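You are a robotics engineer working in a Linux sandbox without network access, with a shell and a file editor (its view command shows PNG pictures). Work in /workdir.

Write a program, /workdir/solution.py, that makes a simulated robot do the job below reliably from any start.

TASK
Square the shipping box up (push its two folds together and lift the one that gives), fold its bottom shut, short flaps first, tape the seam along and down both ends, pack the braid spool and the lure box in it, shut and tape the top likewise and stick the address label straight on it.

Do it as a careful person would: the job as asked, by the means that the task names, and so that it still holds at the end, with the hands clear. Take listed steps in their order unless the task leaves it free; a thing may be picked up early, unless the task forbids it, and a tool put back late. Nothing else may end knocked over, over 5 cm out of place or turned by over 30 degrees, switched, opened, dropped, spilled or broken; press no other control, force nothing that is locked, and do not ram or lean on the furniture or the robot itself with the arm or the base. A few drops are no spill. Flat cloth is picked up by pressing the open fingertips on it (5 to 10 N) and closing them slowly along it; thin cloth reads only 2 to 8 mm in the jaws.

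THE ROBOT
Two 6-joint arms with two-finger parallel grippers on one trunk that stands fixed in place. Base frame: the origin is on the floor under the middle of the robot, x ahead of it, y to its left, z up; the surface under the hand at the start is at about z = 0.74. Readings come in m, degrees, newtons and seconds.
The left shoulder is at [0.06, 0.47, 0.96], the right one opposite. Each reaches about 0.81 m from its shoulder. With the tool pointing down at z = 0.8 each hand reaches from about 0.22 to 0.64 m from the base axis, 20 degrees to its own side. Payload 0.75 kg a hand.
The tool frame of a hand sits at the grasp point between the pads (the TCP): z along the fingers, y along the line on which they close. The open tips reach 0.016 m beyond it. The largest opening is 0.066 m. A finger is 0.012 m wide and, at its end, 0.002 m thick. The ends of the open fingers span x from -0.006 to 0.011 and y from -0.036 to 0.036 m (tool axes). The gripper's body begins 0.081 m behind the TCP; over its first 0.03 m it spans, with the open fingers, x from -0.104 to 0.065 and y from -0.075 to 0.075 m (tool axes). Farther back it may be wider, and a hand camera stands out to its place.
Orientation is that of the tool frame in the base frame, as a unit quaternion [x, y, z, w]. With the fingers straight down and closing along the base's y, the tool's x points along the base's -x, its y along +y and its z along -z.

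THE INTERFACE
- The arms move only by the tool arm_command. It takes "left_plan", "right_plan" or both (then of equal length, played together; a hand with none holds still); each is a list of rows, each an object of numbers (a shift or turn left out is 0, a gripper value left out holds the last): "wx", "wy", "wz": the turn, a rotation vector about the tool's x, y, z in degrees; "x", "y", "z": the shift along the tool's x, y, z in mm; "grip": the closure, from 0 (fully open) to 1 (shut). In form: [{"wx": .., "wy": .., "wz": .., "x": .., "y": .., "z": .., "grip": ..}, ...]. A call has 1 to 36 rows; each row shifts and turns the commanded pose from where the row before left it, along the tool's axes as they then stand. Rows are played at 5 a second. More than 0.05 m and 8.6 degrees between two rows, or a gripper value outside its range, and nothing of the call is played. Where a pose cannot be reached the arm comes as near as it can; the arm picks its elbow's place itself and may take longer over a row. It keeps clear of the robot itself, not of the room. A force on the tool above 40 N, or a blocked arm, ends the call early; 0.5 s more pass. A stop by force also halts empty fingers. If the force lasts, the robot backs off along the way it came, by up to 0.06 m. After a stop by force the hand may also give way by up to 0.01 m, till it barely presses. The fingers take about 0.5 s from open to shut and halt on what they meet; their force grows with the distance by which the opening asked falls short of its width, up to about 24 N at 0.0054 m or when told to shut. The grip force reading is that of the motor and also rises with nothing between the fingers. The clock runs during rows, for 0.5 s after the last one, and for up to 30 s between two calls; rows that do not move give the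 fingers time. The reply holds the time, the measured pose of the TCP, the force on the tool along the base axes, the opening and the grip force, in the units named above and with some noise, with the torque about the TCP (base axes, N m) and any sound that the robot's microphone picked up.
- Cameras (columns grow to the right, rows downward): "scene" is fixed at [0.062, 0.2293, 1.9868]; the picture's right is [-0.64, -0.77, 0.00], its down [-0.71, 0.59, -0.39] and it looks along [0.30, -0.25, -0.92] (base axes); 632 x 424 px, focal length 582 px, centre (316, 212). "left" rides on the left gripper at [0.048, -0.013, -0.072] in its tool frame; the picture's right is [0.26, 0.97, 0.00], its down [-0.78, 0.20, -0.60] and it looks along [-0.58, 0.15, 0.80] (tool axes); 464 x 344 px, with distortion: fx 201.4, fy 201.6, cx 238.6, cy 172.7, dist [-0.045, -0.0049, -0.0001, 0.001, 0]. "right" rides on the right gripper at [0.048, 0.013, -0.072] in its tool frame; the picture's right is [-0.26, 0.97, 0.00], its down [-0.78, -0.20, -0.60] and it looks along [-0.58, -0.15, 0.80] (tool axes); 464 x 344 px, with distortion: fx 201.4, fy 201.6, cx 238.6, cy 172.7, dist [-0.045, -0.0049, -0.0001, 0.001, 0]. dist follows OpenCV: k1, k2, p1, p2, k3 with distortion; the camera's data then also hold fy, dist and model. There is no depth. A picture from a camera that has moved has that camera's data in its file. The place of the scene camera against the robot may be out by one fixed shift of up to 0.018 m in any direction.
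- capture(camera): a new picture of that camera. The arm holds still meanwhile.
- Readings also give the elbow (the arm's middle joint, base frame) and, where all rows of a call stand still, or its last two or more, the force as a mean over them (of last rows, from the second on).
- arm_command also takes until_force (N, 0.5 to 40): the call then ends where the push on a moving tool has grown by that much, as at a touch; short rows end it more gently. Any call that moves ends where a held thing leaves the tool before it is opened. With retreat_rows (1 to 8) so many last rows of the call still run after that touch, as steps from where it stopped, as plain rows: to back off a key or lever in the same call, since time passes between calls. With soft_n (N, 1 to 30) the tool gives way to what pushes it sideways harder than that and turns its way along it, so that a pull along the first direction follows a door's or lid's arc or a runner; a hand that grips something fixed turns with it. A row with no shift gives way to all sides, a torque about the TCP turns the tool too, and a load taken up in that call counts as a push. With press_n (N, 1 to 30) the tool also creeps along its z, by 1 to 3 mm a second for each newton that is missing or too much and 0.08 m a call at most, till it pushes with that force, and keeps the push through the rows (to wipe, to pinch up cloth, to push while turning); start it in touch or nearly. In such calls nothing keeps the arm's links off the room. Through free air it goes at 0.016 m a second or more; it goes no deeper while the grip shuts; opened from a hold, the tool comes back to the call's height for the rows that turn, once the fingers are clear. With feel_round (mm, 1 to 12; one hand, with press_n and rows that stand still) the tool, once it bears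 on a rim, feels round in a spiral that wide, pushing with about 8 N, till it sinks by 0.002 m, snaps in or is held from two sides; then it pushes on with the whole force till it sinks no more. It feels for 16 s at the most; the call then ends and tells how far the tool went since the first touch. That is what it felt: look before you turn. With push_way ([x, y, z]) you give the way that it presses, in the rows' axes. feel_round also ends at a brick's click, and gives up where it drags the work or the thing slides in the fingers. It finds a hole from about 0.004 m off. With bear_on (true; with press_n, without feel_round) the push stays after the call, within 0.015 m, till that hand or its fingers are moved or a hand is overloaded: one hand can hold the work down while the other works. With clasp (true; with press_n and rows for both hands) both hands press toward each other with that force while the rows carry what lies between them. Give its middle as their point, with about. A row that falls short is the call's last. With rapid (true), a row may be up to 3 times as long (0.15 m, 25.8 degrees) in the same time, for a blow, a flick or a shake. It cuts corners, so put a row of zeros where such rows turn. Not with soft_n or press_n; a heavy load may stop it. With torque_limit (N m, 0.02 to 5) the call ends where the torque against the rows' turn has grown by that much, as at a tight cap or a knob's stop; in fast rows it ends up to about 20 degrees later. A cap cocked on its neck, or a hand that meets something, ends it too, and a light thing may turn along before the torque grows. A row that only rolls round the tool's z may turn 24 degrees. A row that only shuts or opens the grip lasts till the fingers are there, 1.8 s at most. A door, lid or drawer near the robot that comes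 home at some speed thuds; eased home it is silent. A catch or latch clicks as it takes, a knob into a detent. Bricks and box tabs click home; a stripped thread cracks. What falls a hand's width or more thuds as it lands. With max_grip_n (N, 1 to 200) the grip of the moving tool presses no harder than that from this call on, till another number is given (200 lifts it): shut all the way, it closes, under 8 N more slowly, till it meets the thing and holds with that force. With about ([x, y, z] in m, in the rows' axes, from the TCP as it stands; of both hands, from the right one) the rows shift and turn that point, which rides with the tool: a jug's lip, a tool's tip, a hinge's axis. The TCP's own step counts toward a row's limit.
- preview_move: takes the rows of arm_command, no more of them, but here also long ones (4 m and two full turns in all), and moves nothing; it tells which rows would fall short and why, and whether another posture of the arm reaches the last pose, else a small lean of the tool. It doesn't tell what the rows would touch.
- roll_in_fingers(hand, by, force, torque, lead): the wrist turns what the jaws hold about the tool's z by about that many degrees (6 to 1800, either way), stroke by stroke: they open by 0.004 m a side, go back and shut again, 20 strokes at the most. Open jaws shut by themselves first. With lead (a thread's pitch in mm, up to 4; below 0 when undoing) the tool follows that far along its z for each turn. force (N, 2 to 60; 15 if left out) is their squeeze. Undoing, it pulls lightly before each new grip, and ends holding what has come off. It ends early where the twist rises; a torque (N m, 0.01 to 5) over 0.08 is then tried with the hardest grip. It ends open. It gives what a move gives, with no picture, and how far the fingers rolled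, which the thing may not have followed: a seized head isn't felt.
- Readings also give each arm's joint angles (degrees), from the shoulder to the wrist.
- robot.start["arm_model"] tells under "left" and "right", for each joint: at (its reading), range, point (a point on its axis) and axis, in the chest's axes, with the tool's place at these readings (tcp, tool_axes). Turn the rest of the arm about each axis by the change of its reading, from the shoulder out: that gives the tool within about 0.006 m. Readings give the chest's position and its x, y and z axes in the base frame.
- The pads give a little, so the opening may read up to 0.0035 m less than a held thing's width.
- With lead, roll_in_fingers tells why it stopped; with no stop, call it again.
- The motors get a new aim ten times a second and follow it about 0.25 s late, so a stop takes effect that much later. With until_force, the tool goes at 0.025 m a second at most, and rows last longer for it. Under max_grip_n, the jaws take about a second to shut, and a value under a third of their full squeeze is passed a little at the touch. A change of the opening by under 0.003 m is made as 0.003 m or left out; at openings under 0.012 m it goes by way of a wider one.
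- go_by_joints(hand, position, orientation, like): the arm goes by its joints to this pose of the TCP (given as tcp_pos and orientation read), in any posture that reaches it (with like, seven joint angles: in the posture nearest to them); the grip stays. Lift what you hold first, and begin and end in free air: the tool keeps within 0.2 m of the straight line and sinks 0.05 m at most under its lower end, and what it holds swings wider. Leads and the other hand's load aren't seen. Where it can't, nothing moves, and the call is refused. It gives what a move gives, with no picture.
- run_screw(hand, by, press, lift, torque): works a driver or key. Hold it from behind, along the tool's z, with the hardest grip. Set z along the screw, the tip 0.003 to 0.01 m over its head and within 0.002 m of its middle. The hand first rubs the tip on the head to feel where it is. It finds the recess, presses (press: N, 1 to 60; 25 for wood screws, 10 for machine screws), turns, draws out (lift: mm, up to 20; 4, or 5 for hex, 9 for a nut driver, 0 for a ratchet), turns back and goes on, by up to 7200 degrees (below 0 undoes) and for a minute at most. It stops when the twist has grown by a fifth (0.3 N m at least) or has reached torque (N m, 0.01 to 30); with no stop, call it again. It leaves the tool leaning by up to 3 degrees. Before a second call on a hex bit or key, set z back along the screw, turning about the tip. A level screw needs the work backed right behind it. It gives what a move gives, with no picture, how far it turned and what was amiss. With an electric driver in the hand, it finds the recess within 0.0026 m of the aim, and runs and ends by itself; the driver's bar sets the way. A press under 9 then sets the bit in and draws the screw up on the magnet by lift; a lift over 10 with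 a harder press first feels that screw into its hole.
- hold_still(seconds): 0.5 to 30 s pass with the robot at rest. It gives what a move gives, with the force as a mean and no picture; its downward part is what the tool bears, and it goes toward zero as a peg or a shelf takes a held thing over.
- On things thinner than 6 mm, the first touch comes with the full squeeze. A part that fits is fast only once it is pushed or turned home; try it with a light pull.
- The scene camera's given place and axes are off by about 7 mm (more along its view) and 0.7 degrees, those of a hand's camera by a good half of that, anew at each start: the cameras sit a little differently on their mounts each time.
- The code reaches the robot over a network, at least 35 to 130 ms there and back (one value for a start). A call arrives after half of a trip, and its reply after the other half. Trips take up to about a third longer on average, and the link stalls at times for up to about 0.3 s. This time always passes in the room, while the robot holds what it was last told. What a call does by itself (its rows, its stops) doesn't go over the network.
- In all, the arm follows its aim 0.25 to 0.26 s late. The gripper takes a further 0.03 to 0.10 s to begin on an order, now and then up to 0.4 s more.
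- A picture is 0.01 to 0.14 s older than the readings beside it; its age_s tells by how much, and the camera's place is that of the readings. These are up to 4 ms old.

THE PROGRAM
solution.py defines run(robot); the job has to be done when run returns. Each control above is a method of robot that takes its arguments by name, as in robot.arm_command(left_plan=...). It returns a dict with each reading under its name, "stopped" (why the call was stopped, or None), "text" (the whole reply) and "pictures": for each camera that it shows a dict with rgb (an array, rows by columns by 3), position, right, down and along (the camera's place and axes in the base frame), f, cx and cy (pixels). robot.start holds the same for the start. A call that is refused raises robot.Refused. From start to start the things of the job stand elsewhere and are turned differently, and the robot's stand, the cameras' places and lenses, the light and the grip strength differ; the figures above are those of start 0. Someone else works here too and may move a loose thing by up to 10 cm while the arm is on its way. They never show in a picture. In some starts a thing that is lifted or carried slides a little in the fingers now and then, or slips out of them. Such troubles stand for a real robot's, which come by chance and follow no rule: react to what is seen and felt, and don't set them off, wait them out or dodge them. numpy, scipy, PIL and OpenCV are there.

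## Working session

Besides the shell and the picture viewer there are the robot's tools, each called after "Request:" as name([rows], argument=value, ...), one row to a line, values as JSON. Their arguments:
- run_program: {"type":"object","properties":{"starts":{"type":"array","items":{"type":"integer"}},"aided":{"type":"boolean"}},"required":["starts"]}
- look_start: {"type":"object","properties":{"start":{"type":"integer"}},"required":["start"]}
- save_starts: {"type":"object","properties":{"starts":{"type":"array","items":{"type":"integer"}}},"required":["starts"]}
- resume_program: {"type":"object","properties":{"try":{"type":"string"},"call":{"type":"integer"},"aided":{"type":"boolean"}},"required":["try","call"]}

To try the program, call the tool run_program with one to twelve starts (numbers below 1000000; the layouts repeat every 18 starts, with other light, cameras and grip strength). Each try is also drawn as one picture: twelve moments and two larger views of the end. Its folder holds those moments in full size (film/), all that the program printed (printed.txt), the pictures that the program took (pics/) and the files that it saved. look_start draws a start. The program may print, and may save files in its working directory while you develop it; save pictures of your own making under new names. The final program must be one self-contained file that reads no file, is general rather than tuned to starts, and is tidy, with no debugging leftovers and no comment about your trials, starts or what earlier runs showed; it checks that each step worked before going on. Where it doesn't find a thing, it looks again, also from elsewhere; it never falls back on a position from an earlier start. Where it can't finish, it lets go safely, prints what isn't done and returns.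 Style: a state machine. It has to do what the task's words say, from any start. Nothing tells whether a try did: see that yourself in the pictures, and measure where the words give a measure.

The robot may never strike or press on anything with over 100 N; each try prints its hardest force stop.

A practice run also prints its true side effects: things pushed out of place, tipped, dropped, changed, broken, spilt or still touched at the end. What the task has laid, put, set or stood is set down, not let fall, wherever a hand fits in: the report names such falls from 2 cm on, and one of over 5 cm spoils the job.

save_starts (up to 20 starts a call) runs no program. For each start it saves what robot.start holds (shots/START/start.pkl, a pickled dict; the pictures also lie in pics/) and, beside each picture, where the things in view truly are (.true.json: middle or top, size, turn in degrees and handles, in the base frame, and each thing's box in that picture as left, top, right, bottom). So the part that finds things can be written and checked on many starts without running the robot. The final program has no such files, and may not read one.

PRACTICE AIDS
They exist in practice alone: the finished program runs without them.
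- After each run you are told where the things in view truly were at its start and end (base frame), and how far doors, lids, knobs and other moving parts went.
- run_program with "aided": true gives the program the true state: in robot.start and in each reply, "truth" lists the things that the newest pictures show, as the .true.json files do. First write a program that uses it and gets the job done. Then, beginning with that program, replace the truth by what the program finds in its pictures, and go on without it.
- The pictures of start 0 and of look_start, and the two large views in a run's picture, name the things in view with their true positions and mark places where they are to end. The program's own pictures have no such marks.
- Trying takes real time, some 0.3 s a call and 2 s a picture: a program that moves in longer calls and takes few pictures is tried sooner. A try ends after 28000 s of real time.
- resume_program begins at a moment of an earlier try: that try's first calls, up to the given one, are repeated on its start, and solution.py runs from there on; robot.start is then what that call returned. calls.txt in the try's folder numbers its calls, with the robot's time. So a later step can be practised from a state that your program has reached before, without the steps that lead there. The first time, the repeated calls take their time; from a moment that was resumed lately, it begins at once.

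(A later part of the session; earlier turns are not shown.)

Request:
run_program(starts=[54,58,65,66,38,39,42,49,50,52,53,61], aided=true)

```text
start 54: the program ran to its end; ended at 1428 s after 738 calls; force stops 0; side effects: none; picture: runs/111_start54/film.png
truly, at the start (base frame, m): braid spool middle [0.358, 0.067, 0.76], turned -87.0 degrees; shipping box inside top [0.355, -0.09, 0.828], turned -90.0 degrees; lure box middle [0.29, 0.14, 0.757], turned -87.0 degrees; address label middle [0.52, 0.14, 0.815], turned -90.0 degrees; shipping box front bottom flap middle [0.306, -0.09, 0.742], turned to 0.0 degrees (shut 90.0, open 0.0); shipping box left bottom flap middle [0.31, -0.055, 0.749], turned to 0.0 degrees (shut 90.0, open 0.0); shipping box left wall middle [0.4, -0.055, 0.749], turned to 2.0 degrees (shut 90.0, open 0.0); shipping box back bottom flap middle [0.306, -0.26, 0.752], turned to 0.0 degrees (shut 90.0, open 0.0); shipping box back wall middle [0.4, -0.26, 0.752], turned to 178.0 degrees (shut 90.0, open 0.0); label feeder middle [0.546, 0.14, 0.777], turned -90.0 degrees; shipping box left top flap middle [0.49, -0.055, 0.749], turned to 0.0 degrees (shut 90.0, open 0.0); shipping box front top flap middle [0.494, -0.09, 0.742], turned to 0.0 degrees (shut 90.0, open 0.0); shipping box back top flap middle [0.494, -0.26, 0.752], turned to 0.0 degrees (shut 90.0, open 0.0); black crank grip middle [0.43, 0.485, 0.766], turned -90.0 degrees
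truly, at the end (base frame, m): shipping box middle [0.458, -0.031, 0.792], turned -36.0 degrees; address label middle [0.434, -0.073, 0.845], turned -127.0 degrees; black crank grip middle [0.43, 0.485, 0.766], turned -90.0 degrees; red tape gun middle [0.419, -0.493, 0.769], turned 9.0 degrees; flanged drag sleeve middle [0.43, 0.57, 0.759], turned -90.0 degrees; gold cap nut middle [0.5, 0.5, 0.757], turned -90.0 degrees; black drag washer middle [0.5, 0.57, 0.759], turned -90.0 degrees; parts board middle [0.505, 0.585, 0.751], turned -90.0 degrees; crank arm middle [0.573, 0.51, 0.772], turned 180.0 degrees
truly, parts that move: shipping box front bottom flap turns from 90 (shut) to 0 (open) degrees: 0 at the start, -10.3 to 90.3 on the way, 90 at the end; shipping box left bottom flap turns from 90 (shut) to 0 (open) degrees: 0 at the start, -0.2 to 144.4 on the way, 89.7 at the end; shipping box left wall turns from 90 (shut) to 0 (open) degrees: 2 at the start, 2 to 135 on the way, 88 at the end; shipping box back bottom flap turns from 90 (shut) to 0 (open) degrees: 0 at the start, -9.8 to 90.3 on the way, 90 at the end; shipping box back wall turns from 90 (shut) to 0 (open) degrees: 178 at the start, 45 to 178 on the way, 92 at the end; shipping box left top flap turns from 90 (shut) to 0 (open) degrees: 0 at the start, -1.4 to 143.3 on the way, 90 at the end; shipping box front top flap turns from 90 (shut) to 0 (open) degrees: 0 at the start, 0 to 90.3 on the way, 90.3 at the end; shipping box back top flap turns from 90 (shut) to 0 (open) degrees: 0 at the start, -2.7 to 90.3 on the way, 90.2 at the end
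Trouble in fetch_gun: stopped in row 18 (right hand): the held thing left the tool; the commanded pose is now the measured one
The box is packed, taped and labelled.

start 58: the program ran to its end; ended at 1326 s after 657 calls; force stops 1, the hardest at 49 N; side effects: none; picture: runs/111_start58/film.png
truly, at the start (base frame, m): braid spool middle [0.41, 0.085, 0.76], turned -173.0 degrees; shipping box inside top [0.405, -0.09, 0.828], turned -90.0 degrees; lure box middle [0.389, 0.234, 0.757], turned -20.0 degrees; address label middle [0.57, 0.14, 0.815], turned -90.0 degrees; shipping box back bottom flap middle [0.356, -0.26, 0.752], turned to 0.0 degrees (shut 90.0, open 0.0); shipping box back wall middle [0.45, -0.26, 0.752], turned to 178.0 degrees (shut 90.0, open 0.0); shipping box front bottom flap middle [0.356, -0.09, 0.742], turned to 0.0 degrees (shut 90.0, open 0.0); shipping box left bottom flap middle [0.36, -0.055, 0.749], turned to 0.0 degrees (shut 90.0, open 0.0); shipping box left wall middle [0.45, -0.055, 0.749], turned to 2.0 degrees (shut 90.0, open 0.0); shipping box back top flap middle [0.544, -0.26, 0.752], turned to 0.0 degrees (shut 90.0, open 0.0); shipping box front top flap middle [0.544, -0.09, 0.742], turned to 0.0 degrees (shut 90.0, open 0.0); shipping box left top flap middle [0.54, -0.055, 0.749], turned to 0.0 degrees (shut 90.0, open 0.0); label feeder middle [0.596, 0.14, 0.777], turned -90.0 degrees; red tape gun middle [0.464, -0.491, 0.769], turned 10.0 degrees; leaflet middle [0.784, -0.175, 0.873], turned -90.0 degrees; black crank grip middle [0.48, 0.485, 0.766], turned -90.0 degrees
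truly, at the end (base frame, m): address label middle [0.416, -0.075, 0.845], turned -124.0 degrees; black crank grip middle [0.48, 0.485, 0.766], turned -90.0 degrees; red tape gun middle [0.475, -0.506, 0.769], turned 6.0 degrees; flanged drag sleeve middle [0.48, 0.57, 0.759], turned -90.0 degrees; gold cap nut middle [0.55, 0.5, 0.757], turned -90.0 degrees; black drag washer middle [0.55, 0.57, 0.759], turned -90.0 degrees; parts board middle [0.555, 0.585, 0.751], turned -90.0 degrees; crank arm middle [0.623, 0.51, 0.772], turned 180.0 degrees; shipping box back wall middle [0.35, -0.183, 0.792], turned to 91.5 degrees (shut 90.0, open 0.0); shipping box back top flap middle [0.373, -0.146, 0.843], turned to 90.2 degrees (shut 90.0, open 0.0)
truly, parts that move: shipping box back bottom flap turns from 90 (shut) to 0 (open) degrees: 0 at the start, -12.9 to 90.3 on the way, 90 at the end; shipping box back wall turns from 90 (shut) to 0 (open) degrees: 178 at the start, 45 to 178 on the way, 91.5 at the end; shipping box front bottom flap turns from 90 (shut) to 0 (open) degrees: 0 at the start, -10.9 to 90.3 on the way, 90 at the end; shipping box left bottom flap turns from 90 (shut) to 0 (open) degrees: 0 at the start, -0.1 to 144.6 on the way, 89.7 at the end; shipping box left wall turns from 90 (shut) to 0 (open) degrees: 2 at the start, 2 to 135 on the way, 88.5 at the end; shipping box back top flap turns from 90 (shut) to 0 (open) degrees: 0 at the start, -8.2 to 90.3 on the way, 90.2 at the end; shipping box front top flap turns from 90 (shut) to 0 (open) degrees: 0 at the start, -9 to 90.3 on the way, 90.3 at the end; shipping box left top flap turns from 90 (shut) to 0 (open) degrees: 0 at the start, -1.4 to 143.4 on the way, 90 at the end
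Trouble in fold_long_flaps: stopped in row 9 (right hand): the force on the tool passed its limit at 49 N (the readings are from after the stop); the commanded pose is now the measured one
Trouble in fold_short_flaps: a pose was out of reach
The box is packed, taped and labelled.

start 65: the program ran to its end; ended at 363 s after 186 calls; force stops 0; side effects: none; picture: runs/111_start65/film.png
truly, at the start (base frame, m): braid spool middle [0.493, 0.155, 0.76], turned 89.0 degrees; shipping box inside top [0.405, -0.14, 0.828], turned -90.0 degrees; lure box middle [0.323, 0.164, 0.757], turned -91.0 degrees; address label middle [0.57, 0.09, 0.815], turned -90.0 degrees; shipping box back bottom flap middle [0.356, -0.31, 0.752], turned to 0.0 degrees (shut 90.0, open 0.0); shipping box front bottom flap middle [0.356, -0.14, 0.742], turned to 0.0 degrees (shut 90.0, open 0.0); shipping box left bottom flap middle [0.36, -0.105, 0.749], turned to 0.0 degrees (shut 90.0, open 0.0); shipping box back wall middle [0.45, -0.31, 0.752], turned to 178.0 degrees (shut 90.0, open 0.0); shipping box left wall middle [0.45, -0.105, 0.749], turned to 2.0 degrees (shut 90.0, open 0.0); shipping box back top flap middle [0.544, -0.31, 0.752], turned to 0.0 degrees (shut 90.0, open 0.0); shipping box front top flap middle [0.544, -0.14, 0.742], turned to 0.0 degrees (shut 90.0, open 0.0); shipping box left top flap middle [0.54, -0.105, 0.749], turned to 0.0 degrees (shut 90.0, open 0.0); label feeder middle [0.596, 0.09, 0.777], turned -90.0 degrees; red tape gun middle [0.464, -0.541, 0.769], turned 10.0 degrees; black crank grip middle [0.48, 0.435, 0.766], turned -90.0 degrees
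truly, at the end (base frame, m): shipping box middle [0.416, -0.194, 0.742], turned -78.0 degrees; braid spool middle [0.493, 0.155, 0.76], turned 89.0 degrees; shipping box inside top [0.373, -0.204, 0.828], turned -78.0 degrees; lure box middle [0.323, 0.164, 0.757], turned -91.0 degrees; address label middle [0.57, 0.09, 0.815], turned -90.0 degrees; shipping box back bottom flap middle [0.355, -0.361, 0.828], turned to -4.7 degrees (shut 90.0, open 0.0); shipping box back wall middle [0.447, -0.342, 0.824], turned to 152.4 degrees (shut 90.0, open 0.0); shipping box left bottom flap middle [0.319, -0.168, 0.785], turned to 0.1 degrees (shut 90.0, open 0.0); shipping box left wall middle [0.407, -0.15, 0.785], turned to 27.6 degrees (shut 90.0, open 0.0); shipping box front bottom flap middle [0.324, -0.214, 0.742], turned to 0.7 degrees (shut 90.0, open 0.0); shipping box back top flap middle [0.539, -0.323, 0.825], turned to -0.2 degrees (shut 90.0, open 0.0); shipping box left top flap middle [0.495, -0.131, 0.786], turned to -1.1 degrees (shut 90.0, open 0.0)
truly, parts that move: shipping box back bottom flap turns from 90 (shut) to 0 (open) degrees: 0 at the start, -12.7 to 0 on the way, -4.7 at the end; shipping box front bottom flap turns from 90 (shut) to 0 (open) degrees: 0 at the start, 0 to 0.7 on the way, 0.7 at the end; shipping box left bottom flap turns from 90 (shut) to 0 (open) degrees: 0 at the start, 0 to 0.1 on the way, 0.1 at the end; shipping box back wall turns from 90 (shut) to 0 (open) degrees: 178 at the start, 86 to 178 on the way, 152.4 at the end; shipping box left wall turns from 90 (shut) to 0 (open) degrees: 2 at the start, 2 to 94 on the way, 27.6 at the end; shipping box back top flap turns from 90 (shut) to 0 (open) degrees: 0 at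 the start, -0.2 to 0 on the way, -0.2 at the end; shipping box front top flap turns from 90 (shut) to 0 (open) degrees: 0 at the start, 0 to 2.7 on the way, 1.1 at the end; shipping box left top flap turns from 90 (shut) to 0 (open) degrees: 0 at the start, -1.5 to 0 on the way, -1.1 at the end
Trouble in lift_blank: a pose was out of reach
Trouble in recover: a pose was out of reach
Trouble in recover: a pose was out of reach
Trouble in recover: a pose was out of reach
Trouble in recover: a pose was out of reach
Trouble in recover: a pose was out of reach
Trouble in recover: a pose was out of reach
Trouble in recover: a pose was out of reach
Trouble in recover: a pose was out of reach
Trouble in leave: a pose was out of reach
Not done: square the box up, fold the bottom shut, tape the bottom, pack the box, fold the top shut, tape the top, stick the label on

start 66: the program ran to its end; ended at 1845 s after 936 calls; force stops 1, the hardest at 40 N; side effects: none; picture: runs/111_start66/film.png
truly, at the start (base frame, m): shipping box middle [0.401, -0.121, 0.742], turned -77.0 degrees; braid spool middle [0.388, 0.063, 0.76], turned -5.0 degrees; shipping box inside top [0.357, -0.131, 0.828], turned -77.0 degrees; lure box middle [0.528, 0.182, 0.757], turned -97.0 degrees; address label middle [0.654, 0.146, 0.815], turned -72.0 degrees; shipping box left bottom flap middle [0.305, -0.108, 0.749], turned to 0.0 degrees (shut 90.0, open 0.0); shipping box front bottom flap middle [0.309, -0.143, 0.742], turned to 0.0 degrees (shut 90.0, open 0.0); shipping box left wall middle [0.392, -0.087, 0.749], turned to 2.0 degrees (shut 90.0, open 0.0); shipping box back bottom flap middle [0.349, -0.308, 0.752], turned to 0.0 degrees (shut 90.0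, open 0.0); shipping box left top flap middle [0.48, -0.066, 0.749], turned to 0.0 degrees (shut 90.0, open 0.0); shipping box back wall middle [0.44, -0.286, 0.752], turned to 178.0 degrees (shut 90.0, open 0.0); shipping box front top flap middle [0.492, -0.099, 0.742], turned to 0.0 degrees (shut 90.0, open 0.0); shipping box back top flap middle [0.531, -0.265, 0.752], turned to 0.0 degrees (shut 90.0, open 0.0); label feeder middle [0.678, 0.154, 0.777], turned -72.0 degrees
truly, at the end (base frame, m): shipping box middle [0.421, -0.026, 0.876], turned 148.0 degrees; braid spool middle [0.388, 0.063, 0.76], turned -5.0 degrees; shipping box inside top [0.375, -0.099, 0.921], turned 148.0 degrees; lure box middle [0.528, 0.182, 0.757], turned -97.0 degrees; address label middle [0.654, 0.146, 0.815], turned -72.0 degrees; black crank grip middle [0.53, 0.485, 0.766], turned -90.0 degrees; shipping box back wall middle [0.323, -0.169, 0.876], turned to 92.3 degrees (shut 90.0, open 0.0); flanged drag sleeve middle [0.53, 0.57, 0.759], turned -90.0 degrees; shipping box back bottom flap middle [0.346, -0.133, 0.927], turned to 90.2 degrees (shut 90.0, open 0.0); gold cap nut middle [0.6, 0.5, 0.757], turned -90.0 degrees; shipping box left bottom flap middle [0.44, -0.138, 0.923], turned to 90.0 degrees (shut 90.0, open 0.0); shipping box left wall middle [0.475, -0.163, 0.876], turned to 87.7 degrees (shut 90.0, open 0.0); black drag washer middle [0.6, 0.57, 0.759], turned -90.0 degrees
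truly, parts that move: shipping box left bottom flap turns from 90 (shut) to 0 (open) degrees: 0 at the start, 0 to 144.2 on the way, 90 at the end; shipping box front bottom flap turns from 90 (shut) to 0 (open) degrees: 0 at the start, -11.3 to 90.3 on the way, 90.3 at the end; shipping box left wall turns from 90 (shut) to 0 (open) degrees: 2 at the start, 2 to 135 on the way, 87.7 at the end; shipping box back bottom flap turns from 90 (shut) to 0 (open) degrees: 0 at the start, -13.5 to 90.3 on the way, 90.2 at the end; shipping box left top flap turns from 90 (shut) to 0 (open) degrees: 0 at the start, -1.5 to 0.1 on the way, -1.1 at the end; shipping box back wall turns from 90 (shut) to 0 (open) degrees: 178 at the start, 45 to 178 on the way, 92.3 at the end; shipping box front top flap turns from 90 (shut) to 0 (open) degrees: 0 at the start, -2.6 to 5.8 on the way, -0.4 at the end; shipping box back top flap turns from 90 (shut) to 0 (open) degrees: 0 at the start, -1.7 to 3.4 on the way, 1.5 at the end
Trouble in lift_fold: stopped in row 5 (left hand): the force on the tool passed its limit at 40 N (the readings are from after the stop); the commanded pose is now the measured one
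Not done: tape the bottom, pack the box, fold the top shut, tape the top, stick the label on

start 38: the program ran to its end; ended at 1075 s after 544 calls; force stops 0; side effects: none; picture: runs/111_start38/film.png
truly, at the start (base frame, m): braid spool middle [0.418, 0.152, 0.76], turned -67.0 degrees; shipping box inside top [0.355, -0.09, 0.828], turned -90.0 degrees; lure box middle [0.254, 0.204, 0.757], turned 94.0 degrees; address label middle [0.52, 0.14, 0.815], turned -90.0 degrees; shipping box left bottom flap middle [0.31, -0.055, 0.749], turned to 0.0 degrees (shut 90.0, open 0.0); shipping box front bottom flap middle [0.306, -0.09, 0.742], turned to 0.0 degrees (shut 90.0, open 0.0); shipping box left wall middle [0.4, -0.055, 0.749], turned to 2.0 degrees (shut 90.0, open 0.0); shipping box left top flap middle [0.49, -0.055, 0.749], turned to 0.0 degrees (shut 90.0, open 0.0); shipping box back bottom flap middle [0.306, -0.26, 0.752], turned to 0.0 degrees (shut 90.0, open 0.0); shipping box front top flap middle [0.494, -0.09, 0.742], turned to 0.0 degrees (shut 90.0, open 0.0); shipping box back wall middle [0.4, -0.26, 0.752], turned to 178.0 degrees (shut 90.0, open 0.0); label feeder middle [0.546, 0.14, 0.777], turned -90.0 degrees; shipping box back top flap middle [0.494, -0.26, 0.752], turned to 0.0 degrees (shut 90.0, open 0.0)
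truly, at the end (base frame, m): address label middle [0.405, -0.063, 0.845], turned -124.0 degrees; black crank grip middle [0.43, 0.485, 0.766], turned -90.0 degrees; red tape gun middle [0.416, -0.492, 0.769], turned 10.0 degrees; flanged drag sleeve middle [0.43, 0.57, 0.759], turned -90.0 degrees; gold cap nut middle [0.5, 0.5, 0.757], turned -90.0 degrees; black drag washer middle [0.5, 0.57, 0.759], turned -90.0 degrees; parts board middle [0.505, 0.585, 0.751], turned -90.0 degrees; crank arm middle [0.573, 0.51, 0.772], turned 180.0 degrees
truly, parts that move: shipping box left bottom flap turns from 90 (shut) to 0 (open) degrees: 0 at the start, 0 to 143.9 on the way, 89.7 at the end; shipping box front bottom flap turns from 90 (shut) to 0 (open) degrees: 0 at the start, -11.2 to 90.3 on the way, 90 at the end; shipping box left wall turns from 90 (shut) to 0 (open) degrees: 2 at the start, 2 to 134.7 on the way, 88 at the end; shipping box left top flap turns from 90 (shut) to 0 (open) degrees: 0 at the start, -1.5 to 143.3 on the way, 90 at the end; shipping box back bottom flap turns from 90 (shut) to 0 (open) degrees: 0 at the start, -12.7 to 90.3 on the way, 90 at the end; shipping box front top flap turns from 90 (shut) to 0 (open) degrees: 0 at the start, 0 to 90.3 on the way, 90.3 at the end; shipping box back wall turns from 90 (shut) to 0 (open) degrees: 178 at the start, 45.3 to 178 on the way, 92 at the end; shipping box back top flap turns from 90 (shut) to 0 (open) degrees: 0 at the start, -2.4 to 90.3 on the way, 90.1 at the end
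The box is packed, taped and labelled.

start 39: the program ran to its end; ended at 821 s after 369 calls; force stops 1, the hardest at 43 N; side effects: none; picture: runs/111_start39/film.png
truly, at the start (base frame, m): braid spool middle [0.383, 0.111, 0.76], turned -95.0 degrees; shipping box inside top [0.355, -0.14, 0.828], turned -90.0 degrees; lure box middle [0.283, 0.071, 0.757], turned 96.0 degrees; address label middle [0.52, 0.09, 0.815], turned -90.0 degrees; shipping box left wall middle [0.4, -0.105, 0.749], turned to 2.0 degrees (shut 90.0, open 0.0); shipping box back wall middle [0.4, -0.31, 0.752], turned to 178.0 degrees (shut 90.0, open 0.0); shipping box front bottom flap middle [0.306, -0.14, 0.742], turned to 0.0 degrees (shut 90.0, open 0.0); shipping box left bottom flap middle [0.31, -0.105, 0.749], turned to 0.0 degrees (shut 90.0, open 0.0); shipping box back bottom flap middle [0.306, -0.31, 0.752], turned to 0.0 degrees (shut 90.0, open 0.0); shipping box front top flap middle [0.494, -0.14, 0.742], turned to 0.0 degrees (shut 90.0, open 0.0); shipping box left top flap middle [0.49, -0.105, 0.749], turned to 0.0 degrees (shut 90.0, open 0.0); shipping box back top flap middle [0.494, -0.31, 0.752], turned to 0.0 degrees (shut 90.0, open 0.0); label feeder middle [0.546, 0.09, 0.777], turned -90.0 degrees; leaflet middle [0.734, -0.225, 0.873], turned -90.0 degrees; red tape gun middle [0.414, -0.541, 0.769], turned 10.0 degrees
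truly, at the end (base frame, m): shipping box middle [0.354, 0.002, 0.792], turned 1.0 degrees; braid spool middle [0.383, 0.111, 0.76], turned -95.0 degrees; shipping box inside top [0.355, -0.085, 0.748], turned 1.0 degrees; lure box middle [0.282, 0.074, 0.757], turned 89.0 degrees; address label middle [0.52, 0.09, 0.815], turned -90.0 degrees; black crank grip middle [0.43, 0.435, 0.766], turned -90.0 degrees; red tape gun middle [0.417, -0.544, 0.769], turned 9.0 degrees; gold cap nut middle [0.5, 0.45, 0.757], turned -90.0 degrees; parts board middle [0.505, 0.535, 0.751], turned -90.0 degrees; shipping box back top flap middle [0.362, -0.171, 0.886], turned to 0.8 degrees (shut 90.0, open 0.0); crank arm middle [0.573, 0.46, 0.772], turned 180.0 degrees
truly, parts that move: shipping box left wall turns from 90 (shut) to 0 (open) degrees: 2 at the start, 2 to 135 on the way, 87.8 at the end; shipping box back wall turns from 90 (shut) to 0 (open) degrees: 178 at the start, 45 to 178 on the way, 92.2 at the end; shipping box front bottom flap turns from 90 (shut) to 0 (open) degrees: 0 at the start, -12.7 to 90.3 on the way, 90.2 at the end; shipping box left bottom flap turns from 90 (shut) to 0 (open) degrees: 0 at the start, 0 to 144.5 on the way, 89.9 at the end; shipping box back bottom flap turns from 90 (shut) to 0 (open) degrees: 0 at the start, -10.9 to 90.3 on the way, 90.1 at the end; shipping box front top flap turns from 90 (shut) to 0 (open) degrees: 0 at the start, -0.2 to 6.9 on the way, 0.6 at the end; shipping box left top flap turns from 90 (shut) to 0 (open) degrees: 0 at the start, -1.4 to 0 on the way, -1.2 at the end; shipping box back top flap turns from 90 (shut) to 0 (open) degrees: 0 at the start, -2.7 to 3.7 on the way, 0.8 at the end
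Trouble in fold_short_flaps: stopped in row 28 (right hand): the force on the tool passed its limit at 43 N (the readings are from after the stop); the commanded pose is now the measured one
Not done: pack the box, fold the top shut, tape the top, stick the label on

start 42: the program ran to its end; ended at 1532 s after 719 calls; force stops 1, the hardest at 54 N; side effects: none; picture: runs/111_start42/film.png
truly, at the start (base frame, m): shipping box middle [0.329, -0.102, 0.742], turned -75.0 degrees; braid spool middle [0.303, 0.189, 0.76], turned 84.0 degrees; shipping box inside top [0.286, -0.114, 0.828], turned -75.0 degrees; lure box middle [0.405, 0.12, 0.757], turned -109.0 degrees; address label middle [0.552, 0.164, 0.815], turned -93.0 degrees; shipping box left wall middle [0.32, -0.068, 0.749], turned to 2.0 degrees (shut 90.0, open 0.0); shipping box left bottom flap middle [0.233, -0.092, 0.749], turned to 0.0 degrees (shut 90.0, open 0.0); shipping box front bottom flap middle [0.239, -0.127, 0.742], turned to 0.0 degrees (shut 90.0, open 0.0); shipping box back wall middle [0.374, -0.266, 0.752], turned to 178.0 degrees (shut 90.0, open 0.0); shipping box back bottom flap middle [0.283, -0.291, 0.752], turned to 0.0 degrees (shut 90.0, open 0.0); shipping box left top flap middle [0.407, -0.045, 0.749], turned to 0.0 degrees (shut 90.0, open 0.0); shipping box front top flap middle [0.42, -0.078, 0.742], turned to 0.0 degrees (shut 90.0, open 0.0); shipping box right wall middle [0.383, -0.3, 0.745], turned to 2.0 degrees (shut 90.0, open 0.0); shipping box back top flap middle [0.464, -0.241, 0.752], turned to 0.0 degrees (shut 90.0, open 0.0); shipping box right bottom flap middle [0.296, -0.324, 0.745], turned to -0.0 degrees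 (shut 90.0, open 0.0); shipping box right top flap middle [0.47, -0.276, 0.745], turned to -0.0 degrees (shut 90.0, open 0.0)
truly, at the end (base frame, m): shipping box middle [0.453, -0.03, 0.792], turned -38.0 degrees; lure box middle [0.445, -0.124, 0.765], turned -128.0 degrees; address label middle [0.552, 0.164, 0.815], turned -93.0 degrees; black crank grip middle [0.43, 0.485, 0.766], turned -90.0 degrees; red tape gun middle [0.434, -0.536, 0.769], turned -2.0 degrees; flanged drag sleeve middle [0.43, 0.57, 0.759], turned -90.0 degrees; gold cap nut middle [0.5, 0.5, 0.757], turned -90.0 degrees; black drag washer middle [0.5, 0.57, 0.759], turned -90.0 degrees; parts board middle [0.505, 0.585, 0.751], turned -90.0 degrees; crank arm middle [0.573, 0.51, 0.772], turned -180.0 degrees; shipping box back top flap middle [0.373, -0.143, 0.869], turned to 53.3 degrees (shut 90.0, open 0.0)
truly, parts that move: shipping box left wall turns from 90 (shut) to 0 (open) degrees: 2 at the start, 2 to 135 on the way, 88 at the end; shipping box left bottom flap turns from 90 (shut) to 0 (open) degrees: 0 at the start, 0 to 144 on the way, 89.7 at the end; shipping box front bottom flap turns from 90 (shut) to 0 (open) degrees: 0 at the start, -11.4 to 90.3 on the way, 90 at the end; shipping box back wall turns from 90 (shut) to 0 (open) degrees: 178 at the start, 45 to 178 on the way, 92 at the end; shipping box back bottom flap turns from 90 (shut) to 0 (open) degrees: 0 at the start, -13.5 to 90.3 on the way, 90 at the end; shipping box left top flap turns from 90 (shut) to 0 (open) degrees: 0 at the start, -1.5 to 143.3 on the way, 88.9 at the end; shipping box front top flap turns from 90 (shut) to 0 (open) degrees: 0 at the start, -0.1 to 90.3 on the way,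 53.4 at the end; shipping box right wall turns from 90 (shut) to 0 (open) degrees: 2 at the start, 2 to 135 on the way, 88 at the end
Trouble in fold_long_flaps: stopped in row 9 (right hand): the force on the tool passed its limit at 54 N (the readings are from after the stop); the commanded pose is now the measured one
Trouble in fetch_gun: a pose was out of reach
Trouble in fetch_gun: a pose was out of reach
Trouble in fetch_gun: a pose was out of reach
Trouble in fetch_gun: a pose was out of reach
Trouble in fetch_gun: stopped in row 14 (right hand): the held thing left the tool; the commanded pose is now the measured one
Not done: tape the top, stick the label on

start 49: the program ran to its end; ended at 1297 s after 656 calls; force stops 1, the hardest at 40 N; side effects: none; picture: runs/111_start49/film.png
truly, at the start (base frame, m): shipping box middle [0.459, -0.132, 0.742], turned -84.0 degrees; braid spool middle [0.429, 0.101, 0.76], turned 48.0 degrees; shipping box inside top [0.414, -0.137, 0.828], turned -84.0 degrees; lure box middle [0.316, 0.144, 0.757], turned 75.0 degrees; address label middle [0.55, 0.08, 0.815], turned -87.0 degrees; shipping box left bottom flap middle [0.366, -0.107, 0.749], turned to 0.0 degrees (shut 90.0, open 0.0); label feeder middle [0.576, 0.081, 0.777], turned -87.0 degrees; shipping box front bottom flap middle [0.365, -0.142, 0.742], turned to 0.0 degrees (shut 90.0, open 0.0); shipping box left wall middle [0.455, -0.097, 0.749], turned to 2.0 degrees (shut 90.0, open 0.0); shipping box left top flap middle [0.545, -0.088, 0.749], turned to 0.0 degrees (shut 90.0, open 0.0); shipping box back bottom flap middle [0.383, -0.311, 0.752], turned to 0.0 degrees (shut 90.0, open 0.0); shipping box front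 top flap middle [0.552, -0.123, 0.742], turned to 0.0 degrees (shut 90.0, open 0.0); shipping box back wall middle [0.476, -0.301, 0.752], turned to 178.0 degrees (shut 90.0, open 0.0)
truly, at the end (base frame, m): shipping box middle [0.437, -0.054, 0.792], turned -31.0 degrees; address label middle [0.416, -0.093, 0.845], turned -121.0 degrees; black crank grip middle [0.48, 0.435, 0.766], turned -90.0 degrees; red tape gun middle [0.447, -0.526, 0.769], turned 14.0 degrees; flanged drag sleeve middle [0.48, 0.52, 0.759], turned -90.0 degrees; gold cap nut middle [0.55, 0.45, 0.757], turned -90.0 degrees; black drag washer middle [0.55, 0.52, 0.759], turned -90.0 degrees; parts board middle [0.555, 0.535, 0.751], turned -90.0 degrees; shipping box back wall middle [0.354, -0.206, 0.792], turned to 92.1 degrees (shut 90.0, open 0.0); shipping box back top flap middle [0.376, -0.169, 0.843], turned to 90.1 degrees (shut 90.0, open 0.0); crank arm middle [0.623, 0.46, 0.772], turned 180.0 degrees
truly, parts that move: shipping box left bottom flap turns from 90 (shut) to 0 (open) degrees: 0 at the start, 0 to 144 on the way, 89.7 at the end; shipping box front bottom flap turns from 90 (shut) to 0 (open) degrees: 0 at the start, -10.3 to 90.3 on the way, 90 at the end; shipping box left wall turns from 90 (shut) to 0 (open) degrees: 2 at the start, 2 to 135 on the way, 87.9 at the end; shipping box left top flap turns from 90 (shut) to 0 (open) degrees: 0 at the start, -1.2 to 143.6 on the way, 90 at the end; shipping box back bottom flap turns from 90 (shut) to 0 (open) degrees: 0 at the start, -10.5 to 90.3 on the way, 90 at the end; shipping box front top flap turns from 90 (shut) to 0 (open) degrees: 0 at the start, 0 to 90.3 on the way, 90.3 at the end; shipping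 box back wall turns from 90 (shut) to 0 (open) degrees: 178 at the start, 45 to 178 on the way, 92.1 at the end; shipping box back top flap turns from 90 (shut) to 0 (open) degrees: 0 at the start, -2.3 to 90.3 on the way, 90.1 at the end
Trouble in return_gun: stopped in row 2 (right hand): the force on the tool passed its limit at 40 N (the readings are from after the stop); the commanded pose is now the measured one
The box is packed, taped and labelled.

start 50: the program ran to its end; ended at 1682 s after 901 calls; force stops 0; side effects: none; picture: runs/111_start50/film.png
truly, at the start (base frame, m): braid spool middle [0.457, 0.135, 0.76], turned -109.0 degrees; shipping box inside top [0.336, -0.107, 0.828], turned -88.0 degrees; lure box middle [0.36, 0.125, 0.757], turned -87.0 degrees; address label middle [0.611, 0.129, 0.815], turned -84.0 degrees; shipping box left bottom flap middle [0.289, -0.074, 0.749], turned to 0.0 degrees (shut 90.0, open 0.0); shipping box left wall middle [0.379, -0.071, 0.749], turned to 2.0 degrees (shut 90.0, open 0.0); shipping box front bottom flap middle [0.286, -0.109, 0.742], turned to 0.0 degrees (shut 90.0, open 0.0); shipping box back bottom flap middle [0.293, -0.279, 0.752], turned to 0.0 degrees (shut 90.0, open 0.0); shipping box back wall middle [0.386, -0.275, 0.752], turned to 178.0 degrees (shut 90.0, open 0.0); shipping box left top flap middle [0.469, -0.067, 0.749], turned to 0.0 degrees (shut 90.0, open 0.0); shipping box front top flap middle [0.474, -0.102, 0.742], turned to 0.0 degrees (shut 90.0, open 0.0); shipping box back top flap middle [0.48, -0.272, 0.752], turned to 0.0 degrees (shut 90.0, open 0.0)
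truly, at the end (base frame, m): address label middle [0.421, -0.069, 0.845], turned -126.0 degrees; black crank grip middle [0.48, 0.485, 0.766], turned -90.0 degrees; flanged drag sleeve middle [0.48, 0.57, 0.759], turned -90.0 degrees; red tape gun middle [0.512, -0.545, 0.77], turned -21.0 degrees; gold cap nut middle [0.55, 0.5, 0.757], turned -90.0 degrees; black drag washer middle [0.55, 0.57, 0.759], turned -90.0 degrees; parts board middle [0.555, 0.585, 0.751], turned -90.0 degrees; crank arm middle [0.623, 0.51, 0.772], turned -180.0 degrees
truly, parts that move: shipping box left bottom flap turns from 90 (shut) to 0 (open) degrees: 0 at the start, 0 to 144.3 on the way, 89.7 at the end; shipping box left wall turns from 90 (shut) to 0 (open) degrees: 2 at the start, 2 to 135 on the way, 89.3 at the end; shipping box front bottom flap turns from 90 (shut) to 0 (open) degrees: 0 at the start, -11.4 to 90.3 on the way, 90 at the end; shipping box back bottom flap turns from 90 (shut) to 0 (open) degrees: 0 at the start, -13.2 to 90.3 on the way, 90 at the end; shipping box back wall turns from 90 (shut) to 0 (open) degrees: 178 at the start, 45 to 178 on the way, 90.7 at the end; shipping box left top flap turns from 90 (shut) to 0 (open) degrees: 0 at the start, -1.5 to 142.8 on the way, 90 at the end; shipping box front top flap turns from 90 (shut) to 0 (open) degrees: 0 at the start, -0.3 to 90.3 on the way, 90.3 at the end; shipping box back top flap turns from 90 (shut) to 0 (open) degrees: 0 at the start, -3.2 to 90.3 on the way, 90.2 at the end
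The box is packed, taped and labelled.

start 52: the program ran to its end; ended at 1218 s after 603 calls; force stops 0; side effects: none; picture: runs/111_start52/film.png
truly, at the start (base frame, m): braid spool middle [0.438, 0.17, 0.76], turned 127.0 degrees; shipping box inside top [0.42, -0.087, 0.828], turned -73.0 degrees; lure box middle [0.329, 0.174, 0.757], turned -110.0 degrees; address label middle [0.553, 0.155, 0.815], turned -93.0 degrees; shipping box left bottom flap middle [0.367, -0.066, 0.749], turned to 0.0 degrees (shut 90.0, open 0.0); shipping box front bottom flap middle [0.373, -0.101, 0.742], turned to 0.0 degrees (shut 90.0, open 0.0); shipping box left wall middle [0.453, -0.04, 0.749], turned to 2.0 degrees (shut 90.0, open 0.0); shipping box back bottom flap middle [0.423, -0.263, 0.752], turned to 0.0 degrees (shut 90.0, open 0.0); shipping box left top flap middle [0.539, -0.014, 0.749], turned to 0.0 degrees (shut 90.0, open 0.0); shipping box back wall middle [0.513, -0.236, 0.752], turned to 178.0 degrees (shut 90.0, open 0.0); shipping box front top flap middle [0.553, -0.046, 0.742], turned to 0.0 degrees (shut 90.0, open 0.0); shipping box back top flap middle [0.602, -0.209, 0.752], turned to 0.0 degrees (shut 90.0, open 0.0); label feeder middle [0.579, 0.153, 0.777], turned -93.0 degrees; red tape gun middle [0.524, -0.423, 0.769], turned 3.0 degrees
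truly, at the end (base frame, m): address label middle [0.422, -0.061, 0.845], turned -125.0 degrees; black crank grip middle [0.48, 0.535, 0.766], turned -90.0 degrees; flanged drag sleeve middle [0.48, 0.62, 0.759], turned -90.0 degrees; red tape gun middle [0.528, -0.416, 0.769], turned 13.0 degrees; gold cap nut middle [0.55, 0.55, 0.757], turned -90.0 degrees; black drag washer middle [0.55, 0.62, 0.759], turned -90.0 degrees
truly, parts that move: shipping box left bottom flap turns from 90 (shut) to 0 (open) degrees: 0 at the start, 0 to 144.5 on the way, 89.7 at the end; shipping box front bottom flap turns from 90 (shut) to 0 (open) degrees: 0 at the start, -10.2 to 90.3 on the way, 90 at the end; shipping box left wall turns from 90 (shut) to 0 (open) degrees: 2 at the start, 2 to 135 on the way, 88.1 at the end; shipping box back bottom flap turns from 90 (shut) to 0 (open) degrees: 0 at the start, -10.8 to 90.3 on the way, 90 at the end; shipping box left top flap turns from 90 (shut) to 0 (open) degrees: 0 at the start, -1.1 to 143.1 on the way, 90 at the end; shipping box back wall turns from 90 (shut) to 0 (open) degrees: 178 at the start, 45 to 178 on the way, 91.9 at the end; shipping box front top flap turns from 90 (shut) to 0 (open) degrees: 0 at the start, 0 to 90.3 on the way, 90.3 at the end; shipping box back top flap turns from 90 (shut) to 0 (open) degrees: 0 at the start, -1.1 to 90.3 on the way, 90.2 at the end
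The box is packed, taped and labelled.

start 53: the program ran to its end; ended at 1213 s after 599 calls; force stops 0; side effects: none; picture: runs/111_start53/film.png
truly, at the start (base frame, m): shipping box middle [0.447, -0.12, 0.742], turned -83.0 degrees; braid spool middle [0.433, 0.094, 0.76], turned -19.0 degrees; shipping box inside top [0.402, -0.125, 0.828], turned -83.0 degrees; lure box middle [0.399, 0.208, 0.757], turned 146.0 degrees; address label middle [0.59, 0.139, 0.815], turned -88.0 degrees; shipping box left bottom flap middle [0.353, -0.096, 0.749], turned to 0.0 degrees (shut 90.0, open 0.0); shipping box front bottom flap middle [0.353, -0.131, 0.742], turned to 0.0 degrees (shut 90.0, open 0.0); shipping box left wall middle [0.443, -0.085, 0.749], turned to 2.0 degrees (shut 90.0, open 0.0); label feeder middle [0.616, 0.14, 0.777], turned -88.0 degrees; shipping box back bottom flap middle [0.373, -0.3, 0.752], turned to 0.0 degrees (shut 90.0, open 0.0); shipping box left top flap middle [0.532, -0.075, 0.749], turned to 0.0 degrees (shut 90.0, open 0.0); shipping box back wall middle [0.466, -0.289, 0.752], turned to 178.0 degrees (shut 90.0, open 0.0); shipping box front top flap middle [0.54, -0.11, 0.742], turned to 0.0 degrees (shut 90.0, open 0.0); shipping box right bottom flap middle [0.381, -0.334, 0.745], turned to -0.0 degrees (shut 90.0, open 0.0); shipping box right wall middle [0.47, -0.324, 0.745], turned to 2.0 degrees (shut 90.0, open 0.0); shipping box back top flap middle [0.559, -0.278, 0.752], turned to 0.0 degrees (shut 90.0, open 0.0)
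truly, at the end (base frame, m): address label middle [0.438, -0.063, 0.845], turned -126.0 degrees; black crank grip middle [0.53, 0.485, 0.766], turned -90.0 degrees; flanged drag sleeve middle [0.53, 0.57, 0.759], turned -90.0 degrees; red tape gun middle [0.55, -0.49, 0.769], turned 20.0 degrees; gold cap nut middle [0.6, 0.5, 0.757], turned -90.0 degrees; black drag washer middle [0.6, 0.57, 0.759], turned -90.0 degrees
truly, parts that move: shipping box left bottom flap turns from 90 (shut) to 0 (open) degrees: 0 at the start, 0 to 144.5 on the way, 89.7 at the end; shipping box front bottom flap turns from 90 (shut) to 0 (open) degrees: 0 at the start, -10.9 to 90.3 on the way, 90 at the end; shipping box left wall turns from 90 (shut) to 0 (open) degrees: 2 at the start, 2 to 135 on the way, 87.8 at the end; shipping box back bottom flap turns from 90 (shut) to 0 (open) degrees: 0 at the start, -11.9 to 90.3 on the way, 90 at the end; shipping box left top flap turns from 90 (shut) to 0 (open) degrees: 0 at the start, -1.1 to 143.7 on the way, 90 at the end; shipping box back wall turns from 90 (shut) to 0 (open) degrees: 178 at the start, 45 to 178 on the way, 92.2 at the end; shipping box front top flap turns from 90 (shut) to 0 (open) degrees: 0 at the start, 0 to 90.3 on the way, 90.3 at the end; shipping box right bottom flap turns from 90 (shut) to 0 (open) degrees: -0 at the start, -0 to 143.5 on the way, 89.7 at the end
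The box is packed, taped and labelled.

start 61: the program ran to its end; ended at 472 s after 196 calls; force stops 2, the hardest at 55 N; side effects: none; picture: runs/111_start61/film.png
truly, at the start (base frame, m): braid spool middle [0.394, 0.173, 0.76], turned -99.0 degrees; shipping box inside top [0.355, -0.09, 0.828], turned -90.0 degrees; lure box middle [0.249, 0.2, 0.757], turned 90.0 degrees; address label middle [0.52, 0.14, 0.815], turned -90.0 degrees; shipping box left bottom flap middle [0.31, -0.055, 0.749], turned to 0.0 degrees (shut 90.0, open 0.0); shipping box front bottom flap middle [0.306, -0.09, 0.742], turned to 0.0 degrees (shut 90.0, open 0.0); shipping box left wall middle [0.4, -0.055, 0.749], turned to 2.0 degrees (shut 90.0, open 0.0); shipping box back bottom flap middle [0.306, -0.26, 0.752], turned to 0.0 degrees (shut 90.0, open 0.0); label feeder middle [0.546, 0.14, 0.777], turned -90.0 degrees; shipping box back wall middle [0.4, -0.26, 0.752], turned to 178.0 degrees (shut 90.0, open 0.0); shipping box left top flap middle [0.49, -0.055, 0.749], turned to 0.0 degrees (shut 90.0, open 0.0); shipping box front top flap middle [0.494, -0.09, 0.742], turned to 0.0 degrees (shut 90.0, open 0.0); shipping box back top flap middle [0.494, -0.26, 0.752], turned to 0.0 degrees (shut 90.0, open 0.0)
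truly, at the end (base frame, m): shipping box middle [0.441, -0.033, 0.876], turned 144.0 degrees; braid spool middle [0.394, 0.173, 0.76], turned -99.0 degrees; shipping box inside top [0.39, -0.104, 0.921], turned 144.0 degrees; lure box middle [0.249, 0.2, 0.757], turned 90.0 degrees; address label middle [0.52, 0.14, 0.815], turned -90.0 degrees; shipping box left bottom flap middle [0.455, -0.152, 0.925], turned to 87.8 degrees (shut 90.0, open 0.0); shipping box back bottom flap middle [0.341, -0.18, 0.97], turned to -4.8 degrees (shut 90.0, open 0.0); shipping box left wall middle [0.491, -0.176, 0.876], turned to 91.3 degrees (shut 90.0, open 0.0); shipping box front bottom flap middle [0.441, -0.033, 0.97], turned to -0.0 degrees (shut 90.0, open 0.0); shipping box right bottom flap middle [0.328, -0.058, 0.925], turned to 87.3 degrees (shut 90.0, open 0.0); shipping box back wall middle [0.343, -0.176, 0.876], turned to 88.7 degrees (shut 90.0, open 0.0); shipping box right wall middle [0.293, -0.034, 0.876], turned to 91.3 degrees (shut 90.0, open 0.0); shipping box left top flap middle [0.492, -0.176, 0.786], turned to -1.2 degrees (shut 90.0, open 0.0); shipping box back top flap middle [0.34, -0.18, 0.783], turned to -6.3 degrees (shut 90.0, open 0.0); leaflet middle [0.734, -0.175, 0.873], turned -90.0 degrees; shipping box front top flap middle [0.441, -0.032, 0.783], turned to -0.8 degrees (shut 90.0, open 0.0)
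truly, parts that move: shipping box left bottom flap turns from 90 (shut) to 0 (open) degrees: 0 at the start, 0 to 144.4 on the way, 87.8 at the end; shipping box front bottom flap turns from 90 (shut) to 0 (open) degrees: 0 at the start, -11.5 to 0.3 on the way, -0 at the end; shipping box left wall turns from 90 (shut) to 0 (open) degrees: 2 at the start, 2 to 135 on the way, 91.3 at the end; shipping box back bottom flap turns from 90 (shut) to 0 (open) degrees: 0 at the start, -13.2 to 0 on the way, -4.8 at the end; shipping box back wall turns from 90 (shut) to 0 (open) degrees: 178 at the start, 45 to 178 on the way, 88.7 at the end; shipping box left top flap turns from 90 (shut) to 0 (open) degrees: 0 at the start, -1.5 to 0 on the way, -1.2 at the end; shipping box front top flap turns from 90 (shut) to 0 (open) degrees: 0 at the start, -8 to 6.2 on the way, -0.8 at the end; shipping box back top flap turns from 90 (shut) to 0 (open) degrees: 0 at the start, -16.2 to 0.9 on the way, -6.3 at the end
Trouble in fold_long_flaps: stopped in row 9 (right hand): the force on the tool passed its limit at 55 N (the readings are from after the stop); the commanded pose is now the measured one
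Trouble in fold_long_flaps: stopped in row 8 (right hand): the force on the tool passed its limit at 49 N (the readings are from after the stop); the commanded pose is now the measured one
Trouble in fold_short_flaps: a pose was out of reach
Trouble in recover: a pose was out of reach
Trouble in recover: a pose was out of reach
Trouble in recover: a pose was out of reach
Trouble in recover: a pose was out of reach
Trouble in recover: a pose was out of reach
Trouble in recover: a pose was out of reach
Trouble in leave: a pose was out of reach
Not done: fold the bottom shut, tape the bottom, pack the box, fold the top shut, tape the top, stick the label on
```

```bash
cd /workdir; wc -l src/*; ls; ls dev | head -80
```

```text
  431 src/a_core.py
  472 src/b_see.py
  229 src/c_poses.py
  934 src/d_job.py
 2066 total
dev
pics
runs
shots
solution.py
src
src_hook
src_pre_wrap
start0
G
H
L
P
P2
Q
R
S
T
W
b.py
cal1.py
cal2.py
chk.py
crop.py
ct.py
e1.py
e2.py
e3.py
e4.py
e5.py
ed.py
f1.py
f2.py
f3.py
f4.py
f5.py
fitlag.py
fw.py
g1.py
g2.py
g3.py
g4.py
g5.py
gun2.py
hg.py
lab.py
label.py
lay.pkl
layouts.py
lf.py
lib.py
lib0.py
lib1.py
mk.py
mont.py
once.py
pack.py
pick.py
pk.py
plan.py
push.py
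rect.py
see.py
shares.py
sized.py
src.py
t.py
t2.py
t3.py
t4.py
t5.py
t6.py
t7.py
tab.py
tp.py
turn.py
util.py
v.py
wh.py
wrap.py
x.py
x1.py
x2.py
```

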